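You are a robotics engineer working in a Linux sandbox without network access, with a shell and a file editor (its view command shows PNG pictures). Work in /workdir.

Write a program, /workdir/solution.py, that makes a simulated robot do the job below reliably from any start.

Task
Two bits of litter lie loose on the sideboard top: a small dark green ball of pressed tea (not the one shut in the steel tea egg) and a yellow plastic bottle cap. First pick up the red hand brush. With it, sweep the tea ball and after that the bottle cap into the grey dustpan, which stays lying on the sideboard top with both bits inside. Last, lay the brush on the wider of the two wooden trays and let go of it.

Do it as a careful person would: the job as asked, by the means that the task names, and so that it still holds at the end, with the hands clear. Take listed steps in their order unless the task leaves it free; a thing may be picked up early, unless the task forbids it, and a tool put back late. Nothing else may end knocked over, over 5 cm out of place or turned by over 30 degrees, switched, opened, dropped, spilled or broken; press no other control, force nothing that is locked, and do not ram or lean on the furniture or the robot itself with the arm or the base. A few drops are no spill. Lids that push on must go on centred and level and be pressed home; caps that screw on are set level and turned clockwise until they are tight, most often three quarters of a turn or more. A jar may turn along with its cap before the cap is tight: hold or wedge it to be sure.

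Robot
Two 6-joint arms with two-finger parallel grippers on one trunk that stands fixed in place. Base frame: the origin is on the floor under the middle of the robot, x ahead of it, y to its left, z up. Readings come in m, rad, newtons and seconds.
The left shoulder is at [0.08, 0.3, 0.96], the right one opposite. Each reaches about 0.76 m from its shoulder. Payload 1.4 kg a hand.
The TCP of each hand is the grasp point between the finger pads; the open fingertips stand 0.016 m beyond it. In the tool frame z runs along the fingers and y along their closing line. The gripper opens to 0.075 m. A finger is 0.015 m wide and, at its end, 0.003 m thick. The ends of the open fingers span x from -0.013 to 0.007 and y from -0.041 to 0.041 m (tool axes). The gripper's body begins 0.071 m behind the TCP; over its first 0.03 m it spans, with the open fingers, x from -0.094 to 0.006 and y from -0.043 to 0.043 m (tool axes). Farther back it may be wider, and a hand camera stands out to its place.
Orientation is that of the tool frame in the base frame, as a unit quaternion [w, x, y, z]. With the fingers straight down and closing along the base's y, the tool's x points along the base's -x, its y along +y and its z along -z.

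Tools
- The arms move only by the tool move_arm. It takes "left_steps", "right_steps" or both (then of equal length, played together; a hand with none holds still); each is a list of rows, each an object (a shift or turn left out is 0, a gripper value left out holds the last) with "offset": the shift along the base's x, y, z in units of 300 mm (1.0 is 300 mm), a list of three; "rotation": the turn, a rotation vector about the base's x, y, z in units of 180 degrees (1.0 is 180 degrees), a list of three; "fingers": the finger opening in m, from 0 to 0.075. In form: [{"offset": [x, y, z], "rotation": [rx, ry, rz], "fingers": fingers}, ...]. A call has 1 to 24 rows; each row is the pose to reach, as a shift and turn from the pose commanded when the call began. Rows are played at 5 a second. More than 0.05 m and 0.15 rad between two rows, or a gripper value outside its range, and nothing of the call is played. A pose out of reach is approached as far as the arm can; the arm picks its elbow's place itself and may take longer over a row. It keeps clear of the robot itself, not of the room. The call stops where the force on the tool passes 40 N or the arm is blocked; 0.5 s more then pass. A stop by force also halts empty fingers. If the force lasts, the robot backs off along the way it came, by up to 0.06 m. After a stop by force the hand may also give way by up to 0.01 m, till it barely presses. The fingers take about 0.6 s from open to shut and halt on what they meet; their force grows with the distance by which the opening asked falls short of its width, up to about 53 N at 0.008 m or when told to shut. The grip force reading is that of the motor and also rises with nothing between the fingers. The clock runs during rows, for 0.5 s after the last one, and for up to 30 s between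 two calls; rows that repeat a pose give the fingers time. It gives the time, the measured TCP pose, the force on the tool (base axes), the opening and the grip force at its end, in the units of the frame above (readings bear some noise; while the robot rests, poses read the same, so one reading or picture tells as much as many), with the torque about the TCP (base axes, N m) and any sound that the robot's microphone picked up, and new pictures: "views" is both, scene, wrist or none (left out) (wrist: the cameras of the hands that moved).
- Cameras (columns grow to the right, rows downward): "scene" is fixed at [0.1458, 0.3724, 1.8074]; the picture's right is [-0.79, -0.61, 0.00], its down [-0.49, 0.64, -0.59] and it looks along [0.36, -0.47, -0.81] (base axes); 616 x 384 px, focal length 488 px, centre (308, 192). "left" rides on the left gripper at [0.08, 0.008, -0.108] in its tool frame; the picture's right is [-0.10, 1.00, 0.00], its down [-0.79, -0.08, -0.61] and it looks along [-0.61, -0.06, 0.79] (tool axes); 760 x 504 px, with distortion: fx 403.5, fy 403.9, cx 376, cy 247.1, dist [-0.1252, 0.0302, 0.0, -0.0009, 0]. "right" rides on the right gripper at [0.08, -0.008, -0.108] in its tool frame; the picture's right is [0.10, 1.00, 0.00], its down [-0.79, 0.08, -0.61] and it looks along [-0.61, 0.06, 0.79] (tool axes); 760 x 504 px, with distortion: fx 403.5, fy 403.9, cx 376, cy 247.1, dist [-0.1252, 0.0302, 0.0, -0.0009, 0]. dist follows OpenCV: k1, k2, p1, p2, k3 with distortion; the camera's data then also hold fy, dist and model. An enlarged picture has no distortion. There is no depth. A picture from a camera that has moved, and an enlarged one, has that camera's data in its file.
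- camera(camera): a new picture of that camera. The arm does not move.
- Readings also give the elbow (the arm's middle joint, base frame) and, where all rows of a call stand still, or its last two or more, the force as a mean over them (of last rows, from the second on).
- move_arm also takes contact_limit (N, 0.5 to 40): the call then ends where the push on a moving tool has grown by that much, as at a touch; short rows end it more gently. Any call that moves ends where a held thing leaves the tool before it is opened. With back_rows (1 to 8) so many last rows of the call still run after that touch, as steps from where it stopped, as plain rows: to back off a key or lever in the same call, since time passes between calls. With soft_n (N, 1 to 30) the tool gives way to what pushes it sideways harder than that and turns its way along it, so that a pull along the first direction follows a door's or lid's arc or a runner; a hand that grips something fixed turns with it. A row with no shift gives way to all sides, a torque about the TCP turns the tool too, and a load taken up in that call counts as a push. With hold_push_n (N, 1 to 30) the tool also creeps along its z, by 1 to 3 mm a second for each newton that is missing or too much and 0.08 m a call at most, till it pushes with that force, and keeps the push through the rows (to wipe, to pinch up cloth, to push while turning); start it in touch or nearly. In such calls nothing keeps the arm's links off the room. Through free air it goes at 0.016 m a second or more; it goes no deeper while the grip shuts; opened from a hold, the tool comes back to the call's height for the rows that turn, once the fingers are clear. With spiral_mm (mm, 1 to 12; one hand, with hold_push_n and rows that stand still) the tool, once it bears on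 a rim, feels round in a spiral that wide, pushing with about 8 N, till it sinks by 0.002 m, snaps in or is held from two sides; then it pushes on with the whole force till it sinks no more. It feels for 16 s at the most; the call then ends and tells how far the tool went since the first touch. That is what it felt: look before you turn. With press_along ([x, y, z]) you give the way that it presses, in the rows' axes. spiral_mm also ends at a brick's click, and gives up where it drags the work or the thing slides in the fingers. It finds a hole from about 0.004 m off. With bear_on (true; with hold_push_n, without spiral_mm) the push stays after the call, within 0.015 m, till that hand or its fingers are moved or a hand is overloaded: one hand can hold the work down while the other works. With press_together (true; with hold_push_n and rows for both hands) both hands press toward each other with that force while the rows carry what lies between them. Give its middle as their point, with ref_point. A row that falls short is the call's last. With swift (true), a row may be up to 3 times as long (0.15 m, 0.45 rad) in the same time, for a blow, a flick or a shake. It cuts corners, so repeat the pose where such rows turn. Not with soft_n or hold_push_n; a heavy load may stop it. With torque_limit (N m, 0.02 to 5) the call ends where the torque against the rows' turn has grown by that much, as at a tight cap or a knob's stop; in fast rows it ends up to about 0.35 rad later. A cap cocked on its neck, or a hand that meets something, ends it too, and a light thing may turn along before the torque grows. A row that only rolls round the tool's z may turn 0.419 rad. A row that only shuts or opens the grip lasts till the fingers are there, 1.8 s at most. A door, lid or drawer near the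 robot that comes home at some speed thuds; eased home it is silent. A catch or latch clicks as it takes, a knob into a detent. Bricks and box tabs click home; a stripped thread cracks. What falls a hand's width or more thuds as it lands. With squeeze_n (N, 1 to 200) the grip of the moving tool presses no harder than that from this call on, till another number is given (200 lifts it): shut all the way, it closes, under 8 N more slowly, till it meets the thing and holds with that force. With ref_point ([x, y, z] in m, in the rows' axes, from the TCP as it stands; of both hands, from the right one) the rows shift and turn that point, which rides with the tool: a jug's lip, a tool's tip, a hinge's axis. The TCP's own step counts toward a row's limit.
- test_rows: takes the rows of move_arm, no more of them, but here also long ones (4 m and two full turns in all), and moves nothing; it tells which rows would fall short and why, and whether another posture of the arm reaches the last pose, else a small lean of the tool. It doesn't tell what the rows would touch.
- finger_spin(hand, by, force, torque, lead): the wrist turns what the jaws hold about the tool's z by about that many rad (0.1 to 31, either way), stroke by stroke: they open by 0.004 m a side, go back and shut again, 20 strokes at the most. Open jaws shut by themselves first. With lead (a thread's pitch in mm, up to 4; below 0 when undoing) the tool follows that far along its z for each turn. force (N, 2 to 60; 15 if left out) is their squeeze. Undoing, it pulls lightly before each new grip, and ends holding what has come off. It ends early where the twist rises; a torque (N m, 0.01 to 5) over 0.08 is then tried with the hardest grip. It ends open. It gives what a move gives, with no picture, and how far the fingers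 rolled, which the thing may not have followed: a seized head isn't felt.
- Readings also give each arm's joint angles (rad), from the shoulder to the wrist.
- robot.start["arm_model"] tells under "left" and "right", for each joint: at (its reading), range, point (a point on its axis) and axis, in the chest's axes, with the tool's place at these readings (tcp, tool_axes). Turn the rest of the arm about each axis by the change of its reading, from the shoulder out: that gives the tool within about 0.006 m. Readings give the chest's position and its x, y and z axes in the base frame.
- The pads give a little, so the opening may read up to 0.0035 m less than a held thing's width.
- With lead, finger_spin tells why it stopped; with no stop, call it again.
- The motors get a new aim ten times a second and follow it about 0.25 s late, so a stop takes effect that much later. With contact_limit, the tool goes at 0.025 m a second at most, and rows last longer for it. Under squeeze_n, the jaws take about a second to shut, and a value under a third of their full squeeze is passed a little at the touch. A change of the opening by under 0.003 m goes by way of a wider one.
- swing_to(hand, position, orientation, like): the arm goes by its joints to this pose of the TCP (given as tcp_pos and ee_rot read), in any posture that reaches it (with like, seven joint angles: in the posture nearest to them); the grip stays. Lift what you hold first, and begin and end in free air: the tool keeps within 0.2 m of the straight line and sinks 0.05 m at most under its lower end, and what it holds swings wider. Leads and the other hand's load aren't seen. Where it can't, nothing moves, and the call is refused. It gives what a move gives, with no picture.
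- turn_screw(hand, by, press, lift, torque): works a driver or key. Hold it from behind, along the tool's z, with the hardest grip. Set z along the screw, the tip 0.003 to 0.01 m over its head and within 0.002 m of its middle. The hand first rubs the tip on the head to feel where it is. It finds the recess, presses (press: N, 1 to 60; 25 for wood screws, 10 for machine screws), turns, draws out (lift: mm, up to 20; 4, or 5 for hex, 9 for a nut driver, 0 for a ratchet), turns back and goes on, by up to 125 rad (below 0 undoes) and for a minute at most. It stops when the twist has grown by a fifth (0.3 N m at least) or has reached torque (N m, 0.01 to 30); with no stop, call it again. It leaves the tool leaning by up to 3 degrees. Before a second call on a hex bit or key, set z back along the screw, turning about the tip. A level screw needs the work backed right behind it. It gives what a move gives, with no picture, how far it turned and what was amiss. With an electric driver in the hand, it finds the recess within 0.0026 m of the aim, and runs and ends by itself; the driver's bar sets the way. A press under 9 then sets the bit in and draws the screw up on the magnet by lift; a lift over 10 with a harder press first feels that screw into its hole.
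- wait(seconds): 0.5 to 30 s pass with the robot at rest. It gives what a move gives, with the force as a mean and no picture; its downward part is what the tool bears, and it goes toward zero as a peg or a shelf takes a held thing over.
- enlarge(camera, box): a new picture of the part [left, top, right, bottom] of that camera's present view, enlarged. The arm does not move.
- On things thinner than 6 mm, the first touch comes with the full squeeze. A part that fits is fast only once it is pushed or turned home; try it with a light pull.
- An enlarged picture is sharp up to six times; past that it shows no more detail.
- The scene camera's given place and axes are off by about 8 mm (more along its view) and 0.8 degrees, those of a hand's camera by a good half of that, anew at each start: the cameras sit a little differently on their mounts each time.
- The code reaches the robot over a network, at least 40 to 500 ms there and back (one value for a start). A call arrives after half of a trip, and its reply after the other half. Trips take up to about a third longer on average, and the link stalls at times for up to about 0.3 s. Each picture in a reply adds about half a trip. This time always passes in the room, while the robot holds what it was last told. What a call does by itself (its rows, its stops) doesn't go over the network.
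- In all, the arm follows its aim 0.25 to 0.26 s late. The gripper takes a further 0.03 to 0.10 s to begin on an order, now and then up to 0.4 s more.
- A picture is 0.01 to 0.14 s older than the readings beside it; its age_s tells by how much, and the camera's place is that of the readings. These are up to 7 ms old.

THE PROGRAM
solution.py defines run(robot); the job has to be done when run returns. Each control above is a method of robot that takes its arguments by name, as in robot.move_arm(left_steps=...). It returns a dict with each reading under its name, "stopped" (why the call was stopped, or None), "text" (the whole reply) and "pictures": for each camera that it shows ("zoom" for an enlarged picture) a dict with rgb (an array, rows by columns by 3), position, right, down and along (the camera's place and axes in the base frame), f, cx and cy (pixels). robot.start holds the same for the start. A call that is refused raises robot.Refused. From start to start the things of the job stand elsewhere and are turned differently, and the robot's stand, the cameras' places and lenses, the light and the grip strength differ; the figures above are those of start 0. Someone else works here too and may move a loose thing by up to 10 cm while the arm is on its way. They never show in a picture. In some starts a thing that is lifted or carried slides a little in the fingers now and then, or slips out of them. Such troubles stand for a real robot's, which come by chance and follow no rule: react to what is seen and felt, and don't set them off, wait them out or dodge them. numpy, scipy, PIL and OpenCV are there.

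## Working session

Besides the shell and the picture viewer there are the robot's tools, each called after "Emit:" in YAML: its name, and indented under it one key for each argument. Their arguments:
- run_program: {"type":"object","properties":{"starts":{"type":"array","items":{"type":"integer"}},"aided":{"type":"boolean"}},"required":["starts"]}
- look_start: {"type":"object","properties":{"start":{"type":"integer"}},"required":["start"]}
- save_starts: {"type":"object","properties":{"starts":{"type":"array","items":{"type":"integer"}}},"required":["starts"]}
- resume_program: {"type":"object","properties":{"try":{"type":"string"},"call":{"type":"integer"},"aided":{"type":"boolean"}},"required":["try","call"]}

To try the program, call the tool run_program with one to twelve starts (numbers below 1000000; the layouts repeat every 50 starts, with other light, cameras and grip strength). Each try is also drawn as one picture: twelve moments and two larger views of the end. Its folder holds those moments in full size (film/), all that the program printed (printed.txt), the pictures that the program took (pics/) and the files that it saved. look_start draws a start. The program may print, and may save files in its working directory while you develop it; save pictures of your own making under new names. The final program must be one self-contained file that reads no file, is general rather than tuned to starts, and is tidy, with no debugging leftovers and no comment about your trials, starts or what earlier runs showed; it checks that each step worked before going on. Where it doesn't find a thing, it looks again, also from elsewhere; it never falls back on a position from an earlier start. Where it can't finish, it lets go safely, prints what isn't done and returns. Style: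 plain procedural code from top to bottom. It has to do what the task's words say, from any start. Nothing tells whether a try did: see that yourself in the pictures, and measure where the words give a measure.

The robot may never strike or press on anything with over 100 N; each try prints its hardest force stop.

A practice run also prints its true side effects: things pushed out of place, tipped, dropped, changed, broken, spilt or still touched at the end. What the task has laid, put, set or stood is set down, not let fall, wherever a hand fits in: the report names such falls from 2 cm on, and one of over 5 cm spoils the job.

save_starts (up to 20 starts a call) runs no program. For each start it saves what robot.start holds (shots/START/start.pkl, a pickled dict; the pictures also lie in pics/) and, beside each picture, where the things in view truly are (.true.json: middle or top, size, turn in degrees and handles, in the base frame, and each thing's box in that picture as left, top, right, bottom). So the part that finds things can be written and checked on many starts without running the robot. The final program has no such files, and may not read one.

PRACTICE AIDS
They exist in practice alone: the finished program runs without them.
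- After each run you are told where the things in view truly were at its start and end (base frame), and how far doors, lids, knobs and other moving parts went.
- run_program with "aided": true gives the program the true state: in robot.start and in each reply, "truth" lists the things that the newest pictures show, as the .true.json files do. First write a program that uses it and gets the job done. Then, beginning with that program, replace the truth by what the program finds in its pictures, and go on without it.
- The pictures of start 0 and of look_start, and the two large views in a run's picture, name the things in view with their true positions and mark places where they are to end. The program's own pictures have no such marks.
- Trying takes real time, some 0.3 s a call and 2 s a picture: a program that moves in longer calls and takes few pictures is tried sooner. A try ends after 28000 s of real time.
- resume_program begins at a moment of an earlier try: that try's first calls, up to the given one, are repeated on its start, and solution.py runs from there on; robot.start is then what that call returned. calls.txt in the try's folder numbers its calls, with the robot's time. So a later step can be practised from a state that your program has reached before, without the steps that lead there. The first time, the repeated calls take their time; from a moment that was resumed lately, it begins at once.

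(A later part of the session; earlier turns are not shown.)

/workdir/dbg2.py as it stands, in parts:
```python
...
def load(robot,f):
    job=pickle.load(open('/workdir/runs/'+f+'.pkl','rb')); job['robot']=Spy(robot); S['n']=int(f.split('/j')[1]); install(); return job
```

```bash
cd /workdir; cat src/e_survey.py src/f_plan.py
```

```text
# ---------------------------------------------------------------- looking

def photo(job, name, centre=None, radius=None):
    """A new view; the scene camera's can be enlarged to a circle on the top."""
    if centre is None:
        picture = job["robot"].camera(camera=name)["pictures"][name]
    else:
        angles = np.arange(12) * np.pi / 6
        ring = np.c_[centre[0] + radius * np.cos(angles), centre[1] + radius * np.sin(angles), [TOP, TOP + 0.06] * 6]
        size = np.array(job["scene"]["rgb"].shape[1::-1])
        pixels = np.clip(project(job["scene"], job["scene"]["camera"], ring), 0, size)
        span = size * max(1 / 6, np.max(np.ptp(pixels, axis=0) / size))
        corner = np.clip((pixels.min(0) + pixels.max(0) - span) / 2, 0, size - span)
        box = np.r_[corner, corner + span].round().astype(int).tolist()
        picture = job["robot"].enlarge(camera=name, box=box)["pictures"]["zoom"]
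    view = make_view(job["reply"], name, picture)
    view["camera"] = true_camera(job["errors"], view)
    if "teal" in job:
        add_colours(view, job["teal"][name])
    return view


def park(job, hand):
    hop(job, hand, hand_pose([0.2, 0.53 * SIDE[hand], TOP + 0.15], 0.95 * SIDE[hand]))


def calibrate(job):
    """Match the hands' pictures of the top to the scene camera's. Returns all the views taken."""
    for hand in SIDE:
        park(job, hand)
        take_stock(job, hand)
    job["scene"] = photo(job, "scene")
    views = [job["scene"]] + [photo(job, "scene", *circle) for circle in SCENE_CIRCLES]
    grid = top_grid(0.001)
    mosaic = np.zeros(grid.shape[:2], np.float32)
    for view in views:
        pattern = leaf_pattern(view, grid)
        mosaic = np.where(np.isnan(pattern), mosaic, pattern)
    matches = []
    for hand in ("right", "left"):
        for x, y, height, *angles in LOOKOUTS[hand]:
            glide(job, hand, hand_pose([x, y, TOP + height], *angles))
            rest(job, hand, 1)
            views.append(photo(job, hand))
            match = register(views[-1], grid, mosaic)
            if match:
                matches.append((views[-1], *match))
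        park(job, hand)
    job["errors"] = fit_errors(job["errors"], job["scene"], matches)
    for view in views:
        view["camera"] = true_camera(job["errors"], view)
    job["teal"] = {name: teal_of([view for view in views if view["name"] == name]) for name in ("scene", *SIDE)}
    for view in views:
        add_colours(view, job["teal"][view["name"]])
    for hand in SIDE:
        job["aim"][hand] = tool_now(job, hand)
    return views[1:]


def spot(job, views, name, reach):
    """Note where the views show a thing, within reach of its last place; False if they do not."""
    last = job["places"].get(name, np.array([0.55, 0, 0]))
    if name in BIT_RADIUS:
        place = find_bit(views, name, last, reach, job["front edge"])
    elif name == "brush":
        brush = find_brush(views, last, reach)
        place = None if brush is None else place_of(brush)
        job["brush"] = job.get("brush") if brush is None else brush
    elif name == "narrow tray" and name not in job["places"]:
        place = find_outline(views, name, job["places"]["wide tray"], 0.16, 0.7)
    else:
        place = find_outline(views, name, last, 0, reach)
    if place is not None:
        job["places"][name] = place
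    return place is not None


def views_of(job, centre, radius):
    return [photo(job, "scene", centre, radius), photo(job, "left"), photo(job, "right")]


def look(job, *names):
    """Find things anew; for those that do not show, take the left hand elsewhere and look again."""
    for count, lookout in enumerate([None] + SECOND_LOOKOUTS):
        if lookout:
            x, y, yaw = lookout
            hop(job, "left", on_top([x, y, yaw], 0.08) @ (handle_grip(0, 0, 0.4) if job["grip"] is None else job["grip"]))
        middles = [apply(on_top(job["places"].get(name, (0.55, 0, 0))), [-0.14 * (name == "dustpan"), 0, 0])[0] for name in names]
        centre = np.mean(middles, axis=0)
        radius = max(np.linalg.norm(middle - centre) + (0.14 if name in BIT_RADIUS else 0.25) for name, middle in zip(names, middles))
        views = views_of(job, centre, radius + 0.04 * count)
        names = [name for name in names if not spot(job, views, name, 0.15 * (count + 1) if name in job["places"] else 0.55)]
        if not names:
            return
    raise Trouble("cannot find the " + " or the ".join(names))


def survey(job):
    """Calibrate and find all the things of the job."""
    views = calibrate(job)
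    job["front edge"] = find_front_edge(views)
    missing = [name for name in ("brush", "dustpan", "wide tray", *BIT_RADIUS) if not spot(job, views, name, 0.55)]
    if missing:
        look(job, *missing)
    spot(job, views, "narrow tray", 0.7)
    return True


# ---------------------------------------------------------------- planning

def search(cost, *ranges):
    """The lowest cost, and the values for it, within ranges (low, high); cost takes rows of values."""
    low, high = np.array(ranges, float).T
    random = np.random.default_rng(0)
    trials = random.uniform(low, high, (6000, len(low)))
    for spread in (0.2, 0.14, 0.1, 0.07, 0.05, 0.03, 0.02, 0.01, 0):
        costs = cost(trials)
        best = trials[np.argsort(costs)[:25]]
        trials = np.r_[best, np.repeat(best, 30, 0) + random.normal(0, spread, (750, len(low))) * (high - low)]
        trials = np.clip(trials, low, high)
    return costs.min(), best[0]


def lack(value, wanted, least):
    """A cost that is 0 where a value is as great as wanted and 10 where it has fallen to the least."""
    return 10 * np.maximum(0, (wanted - value) / (wanted - least)) ** 2


def clearance(name, place, points):
    """For each set of points, how near it comes to a thing's footprint."""
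    x, y = seen_from(place, points)
    return np.min([np.hypot(x - np.clip(x, x0, x1), y - np.clip(y, y0, y1)).min(-1) - radius
                   for x0, x1, y0, y1, radius in FOOTPRINTS[name]], 0)


def reach_cost(job, hand, tools):
    """The cost of nearing the joints' ends, for each series of tool poses."""
    return lack(joint_room(job["errors"], hand, tools).min(-1), 0.15, -0.05)


def in_pan(job, name, depth=INSIDE):
    (x,), (y,) = seen_from(job["places"]["dustpan"], job["places"][name])
    return depth < -x < PAN_DEPTH and abs(y) < PAN_HALF


def needs_flick(job, name):
    return name == "bottle cap" and not in_pan(job, name, -0.003)


def stroke_place(stroke, travel):
    """The brush's place when it has pushed a bit so far. A stroke is the bit's x and y, the brush's yaw,
    the x at which the brush touches the bit, and the length: to the brush's right, or below zero to its left."""
    x, y, yaw, contact, length = np.transpose(stroke)
    ahead = np.sign(length) * (travel - PUSH_GAP)
    return np.stack(np.broadcast_arrays(x + ahead * np.sin(yaw) - contact * np.cos(yaw),
                                        y - ahead * np.cos(yaw) - contact * np.sin(yaw), yaw), -1)


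def stroke_cost(job, strokes, others, pans):
    """The cost of strokes, given where the other loose bit and the dustpan lie for each."""
    contact, length = strokes[:, 3:].T
    brushes = on_top(stroke_place(strokes, np.linspace(-RUN_UP, abs(length), 13))).swapaxes(0, 1)
    bristles = apply(brushes, BRISTLES).reshape(len(strokes), -1, 3)
    cost = reach_cost(job, "left", brushes[:, ::4] @ job["grip"]) + 4 * abs(length)
    cost += lack(np.minimum(contact - BRISTLES[0, 0], BRISTLES[-1, 0] - contact), 0.045, 0.005)
    cost += lack(clearance("walls", pans, bristles), 0.028, 0.012)
    brush_and_hand = apply(brushes[:, ::12], [[-0.2, 0, 0], BRISTLES[-1]]).reshape(len(strokes), -1, 3)
    cost += lack(seen_from(pans, brush_and_hand)[0].min(1), -0.11, -0.14)
    for tray in TRAYS.keys() & job["places"].keys():
        cost += lack(clearance(tray, job["places"][tray], bristles), 0.022, 0.006)
    for name, points in others.items():
        x, y = seen_from(strokes[:, :3], points[:, None])
        x, travel = x[:, 0] + contact, PUSH_GAP - np.sign(length) * y[:, 0]
        beside = np.maximum(BRISTLES[0, 0] - x, x - BRISTLES[-1, 0])
        beyond = np.maximum(-RUN_UP - travel, travel - abs(length)) - 0.006
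        cost += lack(np.maximum(beside, beyond) - BIT_RADIUS[name], 0.032, 0.014)
    return cost


def pan_way(start, ends, count):
    """The dustpan's poses on its way to each end, turning about the middle of its floor."""
    middles = [place_of(on_top(place) @ pose([-PAN_DEPTH / 2, 0, 0])) for place in (start, ends)]
    return on_top(np.linspace(*middles, count, axis=-2)) @ pose([PAN_DEPTH / 2, 0, 0])


def slide_cost(job, pans, bits):
    """The cost of sliding the dustpan to each of these places, given where the loose bits lie for each."""
    now, home = job["places"]["dustpan"], job["pan home"]
    ways = pan_way(now, pans, 7)[:, 1:]
    rim = combinations(np.linspace(-PAN_DEPTH, 0, 5), [-PAN_HALF, PAN_HALF], [0])
    rims = apply(ways, rim).reshape(len(pans), -1, 3)
    at_home = apply(on_top(home), rim)
    shift = np.linalg.norm(apply(ways[:, -1] - on_top(home), [-PAN_HANDLE / 2, 0, 0])[:, 0], axis=1)
    cost = reach_cost(job, "right", ways @ job["pinch"]) + 20 * shift + 2 * abs(wrap(pans[:, 2] - home[2]))
    cost += lack(rims[..., 0].min(1) - min(at_home[:, 0].min(), job["front edge"]), 0, -0.05)
    cost += lack(max(at_home[:, 0].max(), job["front edge"] + 0.35) - rims[..., 0].max(1), 0, -0.03)
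    for tray in TRAYS.keys() & job["places"].keys():
        wanted = min(0.015, clearance(tray, job["places"][tray], apply(on_top(now), rim)))
        cost += lack(clearance(tray, job["places"][tray], rims), wanted, wanted - 0.02)
    for points in bits.values():
        wanted = np.minimum(0.05, clearance("dustpan", now, points[:, None]))
        cost += lack(clearance("dustpan", place_of(ways), points[:, None, None]).min(1), wanted, wanted - 0.02)
    return cost


def plan_stroke(job, name):
    """The bit to push next, the stroke, and the dustpan's place for it. The stroke takes the named bit
    into the dustpan; or, with None for that place, it moves one of the bits to make way for such a stroke."""
    now = job["places"]["dustpan"]
    loose = {bit: job["places"][bit][:2] for bit in BIT_RADIUS if bit == name or not in_pan(job, bit, PAN_LIP)}

    def strokes_of(values, moved):
        pans, (yaw, contact, length, skew, last_contact, depth) = values[:, :3], values[:, 3:].T
        bits = {bit: np.tile(point, (len(values), 1)) for bit, point in loose.items()}
        first = np.c_[bits[moved], yaw, contact, length]
        bits[moved] = bits[moved] + np.c_[length * np.sin(yaw), -length * np.cos(yaw)]
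        way_in = (seen_from(pans, bits[name][:, None])[0][:, 0] + depth) / np.cos(skew)
        return first, np.c_[bits[name], pans[:, 2] - np.pi / 2 + skew, last_contact, np.maximum(way_in, 0.01)], bits

    def cost(values, moved):
        pans, skew, depth = values[:, :3], values[:, 6], values[:, 8]
        first, last, bits = strokes_of(values, moved)
        total = stroke_cost(job, last, {bit: bits[bit] for bit in bits if bit != name}, pans)
        across = seen_from(pans, apply(on_top(stroke_place(last, last[:, 4])), BRISTLES))[1]
        total += lack(PAN_HALF - abs(across).max(1), 0.01, 0) + lack(depth, 0.11, INSIDE) + (skew / SKEW[name]) ** 2
        if needs_flick(job, name):
            total += lack(last[:, 4] - depth, FLICK, 0.8 * FLICK) + lack(-abs(last[:, 3] - BRISTLES[:, 0].mean()), 0, -0.045)
        for bit, points in bits.items():
            if not in_pan(job, bit, -0.03):
                total += lack(seen_from(pans, points[:, None])[0][:, 0], 0.03, -0.01)
        if first[:, 4].any():
            total += stroke_cost(job, first, {bit: bits[bit] for bit in bits if bit != moved}, now)
            total += 2 if moved == name else 5
            total += lack(clearance("dustpan", now, bits[moved][:, None]), 0.045, 0.02)
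            total += lack(bits[moved][:, 0] - job["front edge"], 0.1, 0.06)
            for tray in TRAYS.keys() & job["places"].keys():
                total += lack(clearance(tray, job["places"][tray], bits[moved][:, None]), 0.08, 0.03)
        return total + (0.5 + slide_cost(job, pans, bits) if (pans != now).any() else 0)

    x, y = loose[name]
    pan_ranges = [np.c_[now, now], [(x - 0.18, x + 0.15), (y - 0.28, y), PAN_YAWS]]
    first_ranges = [(name, [(0, 0)] * 3)] + [(bit, [(-2.2, 1.4), (0.01, 0.12), lengths])
                                             for bit in loose for lengths in ((0.03, 0.2), (-0.2, -0.03))]
    last_ranges = [(-SKEW[name], SKEW[name]), (0.01, 0.12), (INSIDE + 0.012, 0.11)]
    total, values, moved = min(((*search(lambda values: cost(values, moved), *pan, *first, *last_ranges), moved)
                                for pan in pan_ranges for moved, first in first_ranges), key=lambda plan: plan[0])
    (first,), (last,), _ = strokes_of(values[None], moved)
    DBG['plan']=(total,values,first,last)
    return (moved, first, None) if first[4] else (name, last, values[:3])


def plan_facing(job):
    """The place to turn a dustpan to whose mouth faces away from the litter."""
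    x, y, _ = job["places"]["dustpan"]
    loose = {bit: job["places"][bit][None, :2] for bit in BIT_RADIUS if not in_pan(job, bit, PAN_LIP)}
    return search(lambda pans: slide_cost(job, pans, loose), (x - 0.25, x + 0.25), (y - 0.2, y + 0.25), (1.25, 1.6))[1]


def handle_grip(x, yaw, tilt, lean=0.0):
    """The tool's pose, in the brush's frame, for a grip on the handle."""
    return hand_pose([x, 0, HANDLE_HEIGHT - 0.002 - 0.075 * (x + 0.07)], yaw, tilt, lean)


def plan_standing(job, grips):
    """A free place to stand the brush at, from which it can be taken for sweeping, and the best grip to get it there."""
    brush = job["brush"]

    def cost(places, grip):
        ends = np.stack([on_top(places), on_top(places, CARRY)], 1)
        axis = apply(ends[:, 0], np.linspace([-0.14, 0, 0], [0.14, 0, 0], 15))
        rolls = [joints_for(job["errors"], "left", end @ grip)[..., 5] for end in (brush, ends[:, 0])]
        total = 10 * np.linalg.norm(places[:, :2] - brush[:2, 3], axis=1) + abs(rolls[1] - rolls[0])
        for tools in (np.array([brush, raised(brush, CARRY)]) @ grip, ends @ grip, ends @ handle_grip(*SWEEP_GRIP)):
            total += reach_cost(job, "left", tools)
        total += lack(axis[:, 6:, 0].min(1) - job["front edge"], 0.06, 0.01)
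        total += lack(max(0.3, brush[1, 3]) - axis[:, 6:, 1].max(1), 0, -0.03)
        for name in FOOTPRINTS.keys() & job["places"].keys():
            total += lack(clearance(name, job["places"][name], axis if name == "dustpan" else axis[:, 6:]), 0.045, 0.02)
        return total

    plans = [(*search(lambda places: cost(places, grip), (0.3, 0.65), (-0.1, 0.36), (-1.8, 1.3)), grip) for grip in grips]
    DBG['plan']=[p[0] for p in plans]
    return min(plans, key=lambda plan: plan[0])[1:]


def plan_laying(job):
    """The place on the wide tray, as central and as much along it as the left hand can bring the brush."""
    tray = job["places"]["wide tray"]

    def cost(places):
        ends = np.stack([on_top(places, TRAY_FLOOR), on_top(places, CARRY)], 1)
        inward = -clearance("wide tray", tray, apply(ends[:, 0], [BRISTLES[0], BRISTLES[-1], [-0.142, 0, 0]])[:, :, None])
        return (2 * reach_cost(job, "left", ends @ job["grip"]) + lack(inward[:, :2].min(1), 0.03, 0.005)
                + lack(inward[:, 2], 0.01, -0.2) + 20 * np.linalg.norm(places[:, :2] - tray[:2], axis=1))

    return search(cost, (tray[0] - 0.15, tray[0] + 0.1), (tray[1] - 0.12, tray[1] + 0.12), (-2, 1.6))[1]


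def plan_pinch(job):
    """The tool's pose, in the dustpan's frame, for a pinch on its back wall that leaves room to turn it."""
    pan, cap = job["places"]["dustpan"], job["places"]["bottle cap"]
    poses = np.r_[[on_top(pan, 0.04)], pan_way(pan, np.array([cap[0], min(cap[1] - 0.07, 0), 1.25]), 4)]
    if in_pan(job, "bottle cap", 0):
        poses = poses[:2]
    pinches = [hand_pose([-PAN_DEPTH, y, PAN_HEIGHT - 0.01], -np.pi / 2, tilt) for y in (0.06, 0.085, -0.06) for tilt in (0.4, 0.6, 0.2)]
    DBG['plan']=[reach_cost(job, "right", poses @ pinch) for pinch in pinches]
    return min(pinches, key=lambda pinch: reach_cost(job, "right", poses @ pinch))
```

```bash
cd /workdir; cat src/g_brush.py src/h_pan.py src/i_run.py; cat dbg2.py; cat dev/traced.py; cat dev/build.sh
```

```text
# ---------------------------------------------------------------- taking the brush and setting it down

def bear_brush(job, press=0.0):
    """Have the left arm allow for the brush's weight, and press its bristles down."""
    middle, bristles = apply(np.linalg.inv(job["grip"]), [[0.02, 0, 0.05], BRISTLES.mean(0)])
    job["efforts"]["left"] = [(middle, [0, 0, BRUSH_WEIGHT]), (bristles, [0, 0, -press])]


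def brush_in_hand(job):
    return tool_now(job, "left") @ np.linalg.inv(job["grip"])


def move_brush(job, place, height, step=0.03):
    pivot = apply(np.linalg.inv(job["grip"]), BRISTLES.mean(0))[0]
    follow(job, "left", between(job["aim"]["left"], on_top(place, height) @ job["grip"], step, pivot))


def lift_brush(job, height=CARRY):
    bear_brush(job)
    move_brush(job, place_of(job["aim"]["left"] @ np.linalg.inv(job["grip"])), height, 0.012)
    settle(job, "left")


def hold_aside(job):
    """Hold the brush clear of the dustpan, where the hand's camera sees the wide tray."""
    lift_brush(job, CARRY + 0.01)
    move_brush(job, (job["front edge"] + 0.08, 0.1, 0.3), CARRY + 0.01)


def check_grip(job):
    """See how the brush sits in the fingers now. Returns the views."""
    views = views_of(job, apply(brush_in_hand(job), [0.03, 0, 0])[0], 0.2)
    tool, doubt = tool_now(job, "left"), np.array([0.0015, 0.0005, 0.0005, 0.003, 0.12, 0.003])
    brush, agreeing = fit_brush(views, tool @ np.linalg.inv(job["seat"]), doubt, job["seat"][:3, 3], (0, 0.1, 0.2, 0.3))
    DBG['agree']=agreeing
    if job["reply"]["left_width"] < 0.012 or agreeing < 60:
        raise Interrupted("the brush is not in the hand as it was")
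    job["grip"], job["brush"], job["places"]["brush"] = np.linalg.inv(brush) @ tool, brush, place_of(brush)
    job["sweeping"] &= np.linalg.norm(turn_of(np.linalg.inv(job["seat"]) @ job["grip"])) < 0.16
    return views


def grasp_brush(job, grip):
    """Close on the handle and lift; False if a look from just above shows that the brush has moved."""
    brush, ends = job["brush"], [[-0.1, 0, 0], [0.1, 0, 0]]
    hop(job, "left", raised(brush @ grip, 0.08), fingers=0.075)
    glide(job, "left", raised(brush @ grip, 0.045), 0.015)
    if not spot(job, views_of(job, brush[:2, 3], 0.25), "brush", 0.15) or abs(apply(job["brush"] - brush, ends)).max() > 0.02:
        return False
    glide(job, "left", job["brush"] @ grip, 0.008, fingers=0.06)
    settle(job, "left")
    rest(job, "left", 5, fingers=0.0)
    if not 0.015 < job["reply"]["left_width"] < 0.03:
        raise Interrupted("the fingers missed the handle")
    tool, doubt = tool_now(job, "left"), np.array([0.003, 0.002, 0.003, 0.005, 0.01, 0.005])
    brush, _ = fit_brush(views_of(job, brush[:2, 3], 0.2), tool @ np.linalg.inv(grip), doubt, grip[:3, 3])
    job["grip"] = job["seat"] = np.linalg.inv(brush) @ tool
    lift_brush(job)
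    check_grip(job)
    return True


def let_go(job, hand):
    """Open a hand and take it up."""
    job["efforts"][hand] = []
    rest(job, hand, 4, fingers=0.06 if hand == "left" else 0.035)
    job["grip" if hand == "left" else "pinch"] = None
    glide(job, hand, raised(job["aim"][hand], max(TOP + 0.135 - job["aim"][hand][2, 3], 0)), 0.012)


def stand_brush(job, place, height):
    """Set the brush on its bristles and let go of it."""
    move_brush(job, place, height + 0.012, 0.012)
    settle(job, "left")
    job["efforts"]["left"] = []
    move_brush(job, place, height, 0.004)
    let_go(job, "left")


def stand_aside(job):
    """Stand the brush on a free part of the top."""
    views = views_of(job, job["places"]["brush"], 0.4)
    for name in ("wide tray", *BIT_RADIUS):
        spot(job, views, name, 0.15)
    place = plan_standing(job, [job["grip"]])[0]
    move_brush(job, place, CARRY)
    check_grip(job)
    stand_brush(job, place, 0)


def take_brush(job):
    """Get the brush into the sweeping grip. If it is out of reach for that, turn it with another grip first."""
    if job["grip"] is None:
        look(job, "brush")
        job["sweeping"] = joint_room(job["errors"], "left", raised(job["brush"], 0.03) @ handle_grip(*SWEEP_GRIP)) > 0
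        grips = [handle_grip(-0.055, yaw, tilt) for yaw in (0, np.pi) for tilt in (0, 0.3, -0.3, 0.6)]
        if not grasp_brush(job, handle_grip(*SWEEP_GRIP) if job["sweeping"] else plan_standing(job, grips)[1]):
            return False
    if not job["sweeping"]:
        stand_aside(job)
    return job["sweeping"]


def lay_brush(job):
    """Stand the brush on the wide tray; True once it is seen there."""
    if job["grip"] is None:
        look(job, "brush", "wide tray")
        if clearance("wide tray", job["places"]["wide tray"], apply(job["brush"], BRISTLES)[:, None]).max() < 0.005:
            return True
    if not take_brush(job):
        return False
    hold_aside(job)
    look(job, "wide tray")
    tray, place = job["places"]["wide tray"], plan_laying(job)
    move_brush(job, place, CARRY)
    spot(job, check_grip(job), "wide tray", 0.15)
    if np.linalg.norm((job["places"]["wide tray"] - tray)[:2]) < 0.02:
        stand_brush(job, place, TRAY_FLOOR)
        hop(job, "left", hand_pose([0.42, 0.25, TOP + 0.17], 0, 0.5))
    return False


# ---------------------------------------------------------------- steadying the dustpan

def press_pan(job, force):
    middle = apply(np.linalg.inv(job["pinch"]), [-PAN_DEPTH / 2, 0, 0])
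    job["efforts"]["right"] = [(middle, [0, 0, -force])]
    follow(job, "right", [job["aim"]["right"]] * 2)


def pinch_pan(job):
    """Pinch the dustpan's back wall; False if looks on the way show that it has moved."""
    def has_moved():
        before = on_top(job["places"]["dustpan"])
        look(job, "dustpan")
        return abs(apply(on_top(job["places"]["dustpan"]) - before, [pinch[:3, 3], [0, 0, 0]])).max() > 0.02

    look(job, "dustpan")
    pan, pinch = job["places"]["dustpan"], plan_pinch(job)
    hop(job, "right", on_top(pan, 0.1) @ pinch, fingers=0.045)
    glide(job, "right", on_top(pan, 0.045) @ pinch, 0.015)
    if has_moved():
        return False
    pan = job["places"]["dustpan"]
    glide(job, "right", on_top(pan, 0.035) @ pinch, 0.01)
    glide(job, "right", on_top(pan) @ pinch, 0.008)
    settle(job, "right")
    rest(job, "right", 5, fingers=0.0)
    if not 0.001 < job["reply"]["right_width"] < 0.008 or has_moved():
        let_go(job, "right")
        return False
    job["pinch"] = pinch
    job.setdefault("pan home", pan)
    press_pan(job, 3)
    return True


def slide_pan(job, pan):
    way = pan - job["places"]["dustpan"]
    press_pan(job, 1)
    follow(job, "right", pan_way(job["places"]["dustpan"], pan, 3 + int(np.linalg.norm(way * [100, 100, 25]))) @ job["pinch"])
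    settle(job, "right")
    job["places"]["dustpan"] = place_of(tool_now(job, "right") @ np.linalg.inv(job["pinch"]))
    press_pan(job, 3)


def leave_pan(job):
    """Slide the dustpan back to where it lay and let go; True once it is seen there."""
    if job["pinch"] is None:
        look(job, "dustpan")
        if np.linalg.norm((job["places"]["dustpan"] - job.get("pan home", job["places"]["dustpan"])) * [1, 1, 0.17]) < 0.03:
            return True
        if not pinch_pan(job):
            return False
    if job["grip"] is not None:
        hold_aside(job)
    slide_pan(job, job["pan home"])
    press_pan(job, 0)
    let_go(job, "right")
    return False


# ---------------------------------------------------------------- sweeping

def push(job, stroke, flick):
    """Bring the bristles down till they bear on the top, take them along a stroke and lift them off."""
    def tool_at(travel, height):
        place = stroke_place(stroke, travel)
        (x,), (y,) = seen_from(job["places"]["dustpan"], apply(on_top(place), contact))
        return on_top(place, height + np.interp(-x, *PAN_FLOOR) * (abs(y) < PAN_HALF)) @ job["grip"]

    def creep_on(start, end):
        job["aim"]["left"] = tool_at(start, floor)
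        creep(job, "left", [tool_at(travel, floor) for travel in np.linspace(start, end, 2 + int(abs(end - start) / 0.009))[1:]])

    contact, length, travel = [stroke[3], 0, 0], abs(stroke[4]), -RUN_UP
    glide(job, "left", tool_at(travel, 0.015), 0.012)
    settle(job, "left")
    bear_brush(job, 0.7)
    glide(job, "left", tool_at(travel, 0), 0.005)
    floor = np.clip(apply(brush_in_hand(job) - job["aim"]["left"] @ np.linalg.inv(job["grip"]), contact)[0, 2], -0.01, 0.008)
    DBG['floor']=floor
    if flick:
        start = max(seen_from(job["places"]["dustpan"], stroke)[0][0] - FLICK, 0) + 0.006
        creep_on(travel, start)
        follow(job, "left", [tool_at((start + length) / 2, floor), tool_at(length, floor)], swift=True)
        travel = min(PUSH_GAP - seen_from(stroke[:3], apply(brush_in_hand(job), contact))[1][0], length)
        DBG['flick']=(start,travel,length)
    creep_on(travel, length)
    bear_brush(job)
    glide(job, "left", tool_at(length - 0.015, floor + 0.005), 0.008)
    lift_brush(job, CARRY + 0.01)


def make_stroke(job, name, stroke, flick):
    """Push a bit and draw the brush back from it, unless a look from just above shows that the bit has moved."""
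    move_brush(job, stroke_place(stroke, -RUN_UP), CARRY)
    settle(job, "left")
    spot(job, check_grip(job), name, 0.15)
    if np.linalg.norm(job["places"][name][:2] - stroke[:2]) < 0.015 and job["sweeping"]:
        push(job, stroke, flick)
        job["places"][name] = place_of(on_top(stroke[:3]) @ pose([0, -stroke[4], 0]))
        move_brush(job, stroke_place(stroke, max(abs(stroke[4]) - 0.13, 0)), CARRY + 0.01)


def sweep_in(job, name):
    """Make the next move toward getting a bit into the dustpan; True once it is seen there."""
    if not take_brush(job) or (job["pinch"] is None and not pinch_pan(job)):
        return False
    look(job, *BIT_RADIUS)
    if in_pan(job, name):
        return True
    if not PAN_YAWS[0] - 0.1 < job["places"]["dustpan"][2] < PAN_YAWS[1] + 0.1:
        hold_aside(job)
        slide_pan(job, plan_facing(job))
    moved, stroke, pan = plan_stroke(job, name)
    if pan is not None and (pan != job["places"]["dustpan"]).any():
        slide_pan(job, pan)
    make_stroke(job, moved, stroke, pan is not None and needs_flick(job, name))
    return False


# ---------------------------------------------------------------- the job

def recover(job):
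    """After a move was stopped, get both hands back into free air."""
    if job["grip"] is None or job["reply"]["left_width"] < 0.012:
        let_go(job, "left")
    else:
        lift_brush(job)
    let_go(job, "right")


def see_through(job, work, step, *arguments):
    """Repeat a step until it finds its work done; False if it cannot get there."""
    stopped = False
    for _ in range(12):
        try:
            if stopped:
                recover(job)
            stopped = False
            if step(job, *arguments):
                job["done"].add(work)
                return True
        except (Interrupted, job["robot"].Refused) as why:
            print("Stopped:", why)
            stopped = True
        except Trouble as why:
            print("Giving up:", why)
            break
    print(f"Could not {work}.")
    return False


def check_litter(job):
    """Strike from the work done any bit that is no longer in the dustpan."""
    look(job, "dustpan", *BIT_RADIUS)
    job["done"] -= {"sweep in the " + name for name in BIT_RADIUS if not in_pan(job, name, PAN_LIP + 0.01)}
    return True


def free_hands(job):
    recover(job)
    if job["grip"] is not None:
        stand_aside(job)
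    return True


def new_job(robot):
    job = {"robot": robot, "reply": robot.start, "errors": np.zeros(len(ERRORS)), "places": {}, "done": set(),
           "grip": None, "pinch": None, "sweeping": False,
           "lag": {hand: np.zeros(6) for hand in SIDE}, "efforts": {hand: [] for hand in SIDE}}
    job["command"] = {hand: joints_now(job, hand) for hand in SIDE}
    job["aim"] = {hand: tool_now(job, hand) for hand in SIDE}
    return job


def run(robot):
    job = new_job(robot)
    beginning = [("find the things", survey), ("pick up the brush", take_brush)]
    sweeping = [("sweep in the " + name, sweep_in, name) for name in BIT_RADIUS]
    tidying = [("leave the dustpan where it lay", leave_pan), ("lay the brush on the wide tray", lay_brush),
               ("check the litter", check_litter)]
    if all(see_through(job, *step) for step in beginning):
        for _ in range(2):
            for step in sweeping:
                if not see_through(job, *step):
                    break
            for step in tidying:
                job["done"].discard(step[0])
                see_through(job, *step)
            if all(work in job["done"] for work, *_ in sweeping):
                break
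    undone = [work for work, *_ in beginning + sweeping + tidying if work not in job["done"]]
    if undone:
        see_through(job, "let go of everything", free_hands)
    print(f"Not done: {'; '.join(undone)}." if undone else "Done.")
"""dev wrapper: traces the steps, with the truth if there is one"""
import sys,pickle,time; sys.path.insert(0,'/workdir')
import core
from core import *
np.set_printoptions(suppress=True,precision=0,linewidth=200)
NM={'tea ball':'pressed tea nugget','bottle cap':'lid','brush':'hand brush','dustpan':'dustpan','wide tray':'wide wooden tray'}
S={'T':{},'n':0,'depth':0,'t':0}
def truth(name):
    t=S['T'][NM[name]]; p=np.r_[t['centre'][:2],np.radians(t['yaw'])]
    if name=='dustpan': p[:2]+=0.1715*np.array([np.cos(p[2]),np.sin(p[2])])
    return p
def f(p): return '(%d %d %d)'%tuple(np.round([p[0]*1e3,p[1]*1e3,np.degrees(wrap(p[2]))]))
class Spy:
    def __init__(s,r): s.r=r; s.start=r.start; s.Refused=r.Refused
    def __getattr__(s,k):
        def call(**a):
            S['n']+=1; rep=getattr(s.r,k)(**a)
            S['T'].update({t['name']:t for t in rep.get('truth') or []}); S['t']=rep.get('time',S['t'])
            if rep.get('stopped') or 'out of reach' in rep['text'] or rep.get('sound'): say('!!',k,rep.get('stopped'),rep.get('sound'),rep['text'][:160].replace('\n',' '))
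            return rep
        return call
def say(*a):
    with open('trace.txt','a') as o: print('%3d'%S['n']+' '*S['depth'],*a,file=o)
def gripstr(g):
    yaw,lean,p=Rotation.from_matrix(g[:3,:3]).as_euler('ZXY'); return '%s y%d t%d l%d'%(g[:3,3]*1e3,*np.degrees([yaw,wrap(np.pi-p),lean]).round())
def wrapf(name,before=None,after=None):
    fn=getattr(core,name)
    def g(job,*a,**k):
        if before: before(job,*a,**k)
        S['depth']+=1
        try: r=fn(job,*a,**k)
        finally: S['depth']-=1
        if after: after(job,r,*a,**k)
        return r
    setattr(core,name,g)
def save(job): pickle.dump({k:v for k,v in job.items() if k!='robot'},open('j%d.pkl'%S['n'],'wb'))
def step(name):
    def b(job,*a): say(name.upper(),*a); save(job)
    wrapf(name,b)
def spotted(job,r,views,name,reach):
    s='%s %s'%(name,f(job['places'][name]) if r else 'NOT SEEN')+' s%s'%(np.array(DBG['s'])*100).round()
    if NM.get(name) in S['T']:
        t=S['T'][NM[name]]; s+=' err %s'%f((job['places'][name]-truth(name))*[1,1,name not in BIT_RADIUS]) if r else ' true %s'%f(truth(name))
        s+=' tilt%d f%d'%(t['tilt'],round(t['foot_top_z'][0]*1e3-850))
    if name in BIT_RADIUS and r and 'dustpan' in job['places']: s+=' pan %s'%(np.ravel(seen_from(job['places']['dustpan'],job['places'][name]))*1e3)
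    say(s)
def checked(job,r):
    pickle.dump(([{k:v[k] for k in('name','rgb','mount','dist','lens','joints','camera') if k in v} for v in r],{k:v for k,v in job.items() if k not in('robot','scene')},S['before'],S['T']),open('g%d.pkl'%S['n'],'wb'))
    s='grip %s w%.1f agree %d h%d'%(gripstr(job['grip']),job['reply']['left_width']*1e3,DBG['agree'],apply(job['brush'],BRISTLES)[:,2].min()*1e3-850)
    if 'hand brush' in S['T']:
        t=S['T']['hand brush']; s+=' true f%d t%d err %s'%(round(t['foot_top_z'][0]*1e3-850),t['tilt'],(apply(job['brush'],[0,0,.039])[0]-t['centre'])*1e3)
        if job['pinch'] is not None: s+=' panerr '+f(job['places']['dustpan']-truth('dustpan'))
    say(s)
def watch(job,hand,tools):
    def gen():
        out=''
        for p in tools:
            yield p
            if S['bit']!='bottle cap' or not S['T']: continue
            pt=[S['stroke'][3],0,0]; A=apply(p@np.linalg.inv(job['grip']),pt); d=seen_from(job['places']['dustpan'],A)[0][0]
            if -0.06<d<0.05 and S['stroke'][4]>0 and S['final']:
                v=photo(job,'scene',A[0],0.09); B=apply(brush_in_hand(job),pt); P=truth('dustpan'); T=S['T']; b=T['hand brush']
                out+='\n      aim %3d %2d est %3d %2d true %3d f%2d t%2d z%d cap %3d t%d'%(d*1e3,A[0,2]*1e3-850,seen_from(job['places']['dustpan'],B)[0][0]*1e3,B[0,2]*1e3-850,seen_from(P,apply(on_top(truth('brush')),pt))[0][0]*1e3,round(b['foot_top_z'][0]*1e3-850),b['tilt'],round(b['centre'][2]*1e3-889),seen_from(P,truth('bottle cap'))[0][0]*1e3,T['lid']['tilt'])
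        if out: say('lip',out)
    S['creep'](job,hand,gen())
WATCH=False
def install():
    if WATCH: S['creep']=core.creep; core.creep=watch
    wrapf('plan_stroke',after=lambda j,r,n:S.update(bit=r[0],stroke=r[1],final=r[2] is not None))
    for n in('survey','sweep_in','leave_pan','lay_brush'): step(n)
    wrapf('push',after=lambda j,r,s,fl:say('pushed floor %d'%(DBG['floor']*1e3),'flick %s'%(np.array(DBG['flick'])*1e3) if fl else ''))
    wrapf('spot',after=spotted); wrapf('check_grip',lambda j:S.update(before=j['grip']),checked)
    wrapf('grasp_brush',lambda j,g:(say('grasp',gripstr(g)),save(j))); wrapf('stand_brush',lambda j,p,h:(say('stand',f(p)),save(j)))
    wrapf('pinch_pan',after=lambda j,r:say('pinched',r,'w%.1f'%(j['reply']['right_width']*1e3),gripstr(j['pinch']) if r else ''))
    wrapf('plan_stroke',after=lambda j,r,n:say('plan %.0f'%DBG['plan'][0],r[0],f(r[1]),r[1][3:]*1e3,'pan',r[2] is not None and f(r[2])))
def run(robot):
    install(); t=time.process_time(); core.run(Spy(robot)); say('time %d cpu %d'%(S['t'],time.process_time()-t))
def load(robot,f):
    job=pickle.load(open('/workdir/runs/'+f+'.pkl','rb')); job['robot']=Spy(robot); S['n']=int(f.split('/j')[1]); install(); return job
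import sys; sys.path.insert(0,'/workdir')
from dbg2 import run
cd /workdir; cat src/*.py > core.py; cat src/*.py | grep -v DBG > final.py
```

```bash
cd /workdir; cat solution.py; cat runs/033*/printed.txt | head -40; tail -40 runs/032_start7/trace.txt; sed -n 180,215p runs/032_start7/calls.txt | cut -c1-200
```

```text
import sys; sys.path.insert(0,'/workdir')
from dbg2 import *
def run(robot):
    job=load(robot,'032_start7/j185'); job['reply']=robot.start; np.set_printoptions(precision=3)
    print(robot.start['text'][:900])
    def show():
        r=job['robot'].camera(camera='scene'); t=S['T']['hand brush']
        print(joints_now(job,'left'),np.array(job['reply']['left_joint angles']),apply(brush_in_hand(job),[0,0,.039]),t['centre'],t['tilt'],t['foot_top_z'],[k for k in r if k.startswith('left')][:2])
    show()
    for d in ([0,0,0],[0,0,.1],[0,-.15,0],[0,.15,0],[0,0,-.1]):
        job['reply']=robot.move_arm(left_steps=[{'offset':d}]*3); show()
time: 245.1
left_tcp_pos: [0.6555, 0.2388, 0.978]
left_ee_rot: [0.362, 0.007, 0.932, -0.019]
left_wrist_force: [-14.5, 1.8, -7.2]
left_torque: [0.03, 0.01, 0.07]
left_width: 0.0218
left_grasp_force: 50.1
left_joint angles: [0.105, 0.878, 0.0, 0.709, 0.817, 1.602, 0.079]
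left_elbow: [0.282, 0.2771, 1.129]
right_tcp_pos: [0.4992, -0.3235, 0.9854]
right_ee_rot: [0.21, 0.098, 0.972, -0.028]
right_wrist_force: [-3.0, -0.5, -1.1]
right_torque: [0.02, -0.03, -0.01]
right_width: 0.0347
right_grasp_force: 0.1
right_joint angles: [-0.038, 0.433, 0.0, 1.288, 1.002, 1.649, 0.145]
right_elbow: [0.1909, -0.305, 1.2]
left joints allow a turn about the tool's z of: [2.094, -1.92]
chest position: [0.0003, 0.0, 0.96]
chest axes: [[1.0, 0.0, -0.0001], [0.0, 1.0, 0.0], [0.0001, 0.0, 1.0]]
[-0.105  0.875  0.713  0.812  0.031 -0.078] [0.105 0.878 0.    0.709 0.817 1.602 0.079] [[0.718 0.242 0.935]] [0.708, 0.24, 0.906] 4 [0.857, 0.956] []
[-0.104  0.887  0.707  0.831  0.03  -0.08 ] [0.105 0.887 0.    0.709 0.829 1.602 0.079] [[0.714 0.243 0.927]] [0.716, 0.239, 0.926] 2 [0.883, 0.97] []
[-0.103  1.019  0.308  1.06   0.029 -0.079] [0.103 1.002 0.    0.346 1.038 1.597 0.077] [[0.722 0.242 0.969]] [0.702, 0.24, 0.937] 3 [0.89, 0.983] []
[-0.124  0.968  0.496  0.958  0.062 -0.097] [0.124 0.974 0.    0.483 0.965 1.632 0.096] [[0.719 0.236 0.942]] [0.695, 0.237, 0.898] 0 [0.858, 0.937] []
[-0.034  0.964  0.491  0.995  0.    -0.037] [0.035 0.96  0.    0.499 0.988 1.571 0.037] [[0.713 0.282 0.94 ]] [0.709, 0.279, 0.942] 5 [0.891, 0.994] []
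[-0.032  0.907  0.781  0.814 -0.003 -0.035] [0.033 0.908 0.    0.782 0.813 1.571 0.035] [[0.704 0.283 0.886]] [0.727, 0.278, 0.933] 8 [0.876, 0.99] []
 85   dustpan (599 -130 77) s[37.  0.  8.] err (-7 -2 0) tilt0 f0
 86  pinched True w2.7 [-218.   60.   38.] y-90 t23 l0
 89  tea ball (686 1 0) s[96.  0.  0.] err (-8 1 0) tilt0 f0 pan [147. -55.]
 89  bottle cap (565 -24 0) s[100.   0.   0.] err (-5 -4 0) tilt0 f0 pan [96. 57.]
 89  plan 5 tea ball (686 1 -26) [ 49. 213.] pan (630 -91 75)
100  grip [-75.   0.  62.] y0 t38 l0 w21.8 agree 161 h39 true f37 t2 err [-3. -1.  1.] panerr (-8 1 1)
100  tea ball (684 2 0) s[91.  6.  0.] err (-10 2 0) tilt0 f0 pan [104. -26.]
135  pushed floor 0 
136 SWEEP_IN tea ball
139  tea ball (596 -187 0) s[ 96. 100.  97.] err (-4 -2 0) tilt0 f4 pan [-101.    9.]
139  bottle cap (566 -22 0) s[100. 100.   0.] err (-4 -2 0) tilt0 f0 pan [49. 82.]
139 SWEEP_IN bottle cap
142  tea ball (596 -187 0) s[ 97. 100.  93.] err (-4 -2 0) tilt0 f4 pan [-101.    9.]
142  bottle cap (566 -22 0) s[100. 100.   0.] err (-4 -2 0) tilt0 f0 pan [49. 82.]
142  plan 3 bottle cap (566 -22 -15) [ 57. 210.] pan (560 -123 83)
151  grip [-76.   0.  62.] y0 t38 l0 w21.8 agree 156 h44 true f42 t1 err [-4. -2.  2.] panerr (-8 -2 1)
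151  bottle cap (565 -24 0) s[100.  60.   0.] err (-5 -4 0) tilt0 f0 pan [98.  7.]
167  pushed floor 0 flick [  6. 210. 210.]
168 SWEEP_IN bottle cap
171  tea ball (556 -254 0) s[ 94. 100.  95.] err (12 -11 0) tilt0 f4 pan [-132.  -10.]
171  bottle cap (506 -238 0) s[100.  88. 100.] err (-7 0 0) tilt0 f4 pan [-121.   42.]
171 LEAVE_PAN
182 LEAVE_PAN
185  dustpan (598 -129 77) s[42.  2. 36.] err (-7 -2 0) tilt0 f0
185 LAY_BRUSH
192  wide tray (741 242 10) s[80.  9.  0.] err (-5 -5 180) tilt0 f0
200 LAY_BRUSH
206  wide tray (742 242 -170) s[79.  6.  0.] err (-4 -5 0) tilt0 f0
216 LAY_BRUSH
224  wide tray (741 242 -170) s[80.  4.  0.] err (-5 -5 0) tilt0 f0
228  grip [-75.   1.  63.] y0 t46 l0 w21.8 agree 92 h39 true f7 t9 err [ 8.  4. 24.]
228  wide tray (740 243 10) s[61.  2.  0.] err (-6 -4 180) tilt0 f0
228  stand (718 241 -3)
236 LAY_BRUSH
239  brush (720 239 -4) s[56. 77.  0.] err (-4 4 0) tilt0 f8
239  wide tray (741 243 -171) s[62. 39.  0.] err (-5 -4 -1) tilt0 f0
242 dustpan (599 -129 77) s[42. -1. 26.] err (-6 -2 0) tilt0 f0
242 tea ball (564 -243 0) s[94.  0. 95.] err (-5 2 0) tilt0 f4 pan [-119.    9.]
242 bottle cap (532 -238 0) s[100.   0. 100.] err (-6 -1 0) tilt0 f4 pan [-121.   40.]
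242 time 290 cpu 54
180 231.9 s move_arm
181 233.6 s move_arm
182 236.0 s move_arm
183 236.1 s enlarge
184 236.3 s camera
185 236.6 s camera
186 238.2 s move_arm
187 239.3 s move_arm
188 240.3 s move_arm
189 241.2 s move_arm
190 241.3 s enlarge
191 241.5 s camera
192 241.7 s camera
193 245.1 s move_arm
194 245.2 s enlarge
195 245.4 s camera
196 245.7 s camera
197 247.1 s move_arm
198 248.1 s move_arm
199 249.6 s move_arm
200 250.4 s move_arm
201 251.5 s move_arm
202 252.5 s move_arm
203 255.0 s move_arm
204 255.1 s enlarge
205 255.3 s camera
206 255.5 s camera
207 258.6 s move_arm
208 258.7 s enlarge
209 258.9 s camera
210 259.2 s camera
211 260.6 s move_arm
212 261.6 s move_arm
213 262.6 s move_arm
214 263.7 s move_arm
215 265.1 s move_arm
```

```bash
cd /workdir; cat > solution.py <<'E'
import sys; sys.path.insert(0,'/workdir')
from dbg2 import *
def run(robot):
    job=load(robot,'032_start7/j185'); job['reply']=robot.start; np.set_printoptions(precision=3)
    def show():
        r=job['reply']; print(r['time'],np.array(r['left_joint angles'])[[0,1,3,4,5,6]],r['left_tcp_pos'],r['left_wrist_force'],r['stopped'],r.get('sound'))
    for k in range(8):
        job['reply']=robot.move_arm(left_steps=[{'offset':[0,0,0]}]); show()
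    for k in range(3):
        job['reply']=robot.wait(seconds=1.1); show()
    print('back')
    job['reply']=robot.move_arm(left_steps=[{'offset':[-.02*i,0,0]} for i in range(1,7)]); show()
    for k in range(6):
        job['reply']=robot.move_arm(left_steps=[{'offset':[0,0,0]}]); show()
E
```

```text
(no output)
```

Emit:
resume_program:
  try: "032_start7"
  call: 193
  aided: true

```text
start 7: the program ran to its end; ended at 264 s after 18 calls; force stops 0; side effects: hand brush is still touched; picture: runs/034_start7/film.png
truly, at the start (base frame, m): hand brush middle [0.473, 0.187, 0.889], turned 67.0 degrees; pressed tea nugget middle [0.694, 0.0, 0.859], turned 20.0 degrees; dustpan middle [0.568, -0.294, 0.882], turned 77.0 degrees; lid middle [0.57, -0.02, 0.856], turned -90.0 degrees; wide wooden tray middle [0.746, 0.247, 0.859], turned -170.0 degrees; middle left sideboard drawer middle [0.587, -0.289, 0.715], slid to 0.0 (shut 0.0, open 0.32); far left sideboard drawer middle [0.587, 0.194, 0.715], slid to 0.0 (shut 0.0, open 0.32)
truly, at the end (base frame, m): hand brush middle [0.681, 0.243, 0.914], turned -3.0 degrees; pressed tea nugget middle [0.569, -0.245, 0.863], turned 51.0 degrees; dustpan middle [0.566, -0.295, 0.882], turned 77.0 degrees; lid middle [0.538, -0.237, 0.86], turned -67.0 degrees; wide wooden tray middle [0.746, 0.247, 0.859], turned -170.0 degrees; far left sideboard drawer middle [0.587, 0.194, 0.715], slid to 0.0 (shut 0.0, open 0.32); torn wrapper scrap middle [0.859, -0.045, 0.86], its own corners [[0.862, -0.057, 0.858], [0.843, -0.049, 0.858], [0.855, -0.042, 0.861], [0.872, -0.032, 0.858]], 100% lying open; empty tea wrapper middle [0.879, -0.081, 0.862], its own corners [[0.849, -0.069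, 0.858], [0.856, -0.12, 0.862], [0.925, -0.102, 0.87], [0.909, -0.038, 0.861]], 100% lying open; narrow wooden tray middle [0.852, -0.107, 0.859], turned -105.0 degrees
truly, parts that move: middle left sideboard drawer slides from 0 (shut) to 320 (open) mm: 0 at the start, 0 to 0 on the way, 0 at the end; far left sideboard drawer slides from 0 (shut) to 320 (open) mm: 0 at the start, 0 to 0 on the way, 0 at the end
245.9 [0.105 0.887 0.719 0.829 1.602 0.079] [0.6512, 0.24, 0.9673] [-14.3, 1.3, -6.9] None None
246.8 [0.105 0.887 0.709 0.829 1.602 0.079] [0.6526, 0.2399, 0.9711] [-12.1, 0.6, -6.5] None None
247.6 [0.105 0.887 0.709 0.829 1.602 0.079] [0.6527, 0.2399, 0.9712] [-11.5, 1.0, -6.7] None None
248.5 [0.105 0.887 0.709 0.829 1.602 0.079] [0.6527, 0.2399, 0.9712] [-11.7, 2.0, -6.4] None None
249.3 [0.105 0.887 0.709 0.829 1.602 0.079] [0.6527, 0.2399, 0.9713] [-11.6, 1.2, -6.5] None None
250.1 [0.105 0.887 0.709 0.829 1.602 0.079] [0.6528, 0.2399, 0.9713] [-11.5, 0.1, -5.8] None None
251.0 [0.105 0.887 0.707 0.831 1.602 0.079] [0.6528, 0.2399, 0.9714] [-11.4, 1.5, -6.0] None None
251.8 [0.105 0.887 0.707 0.831 1.602 0.079] [0.6529, 0.2399, 0.9714] [-10.4, 1.2, -7.0] None None
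253.5 [0.105 0.887 0.707 0.831 1.602 0.079] [0.6529, 0.2399, 0.9715] [-11.0, 1.0, -5.9] None None
255.3 [0.105 0.887 0.707 0.831 1.602 0.079] [0.653, 0.2399, 0.9716] [-11.2, 0.7, -5.6] None None
257.0 [0.105 0.887 0.705 0.831 1.602 0.079] [0.6532, 0.2397, 0.9715] [-10.3, 2.5, -4.6] None None
back
258.8 [0.106 0.689 1.079 0.681 1.602 0.077] [0.6167, 0.242, 0.9615] [12.7, -1.6, 1.3] None None
259.7 [0.106 0.689 1.086 0.677 1.602 0.077] [0.6161, 0.242, 0.9597] [8.1, -1.0, 1.3] None None
260.5 [0.106 0.689 1.086 0.677 1.602 0.077] [0.616, 0.242, 0.9597] [7.9, -1.7, -1.5] None None
261.4 [0.106 0.689 1.087 0.677 1.602 0.077] [0.616, 0.242, 0.9597] [7.4, -0.8, -0.5] None None
262.2 [0.108 0.688 1.087 0.677 1.602 0.077] [0.616, 0.242, 0.9597] [7.6, -0.3, -0.7] None None
263.0 [0.108 0.688 1.087 0.677 1.602 0.077] [0.616, 0.242, 0.9597] [7.0, 0.1, 0.0] None None
263.9 [0.108 0.688 1.087 0.677 1.602 0.077] [0.6159, 0.242, 0.9598] [8.1, -1.0, -0.8] None None
```

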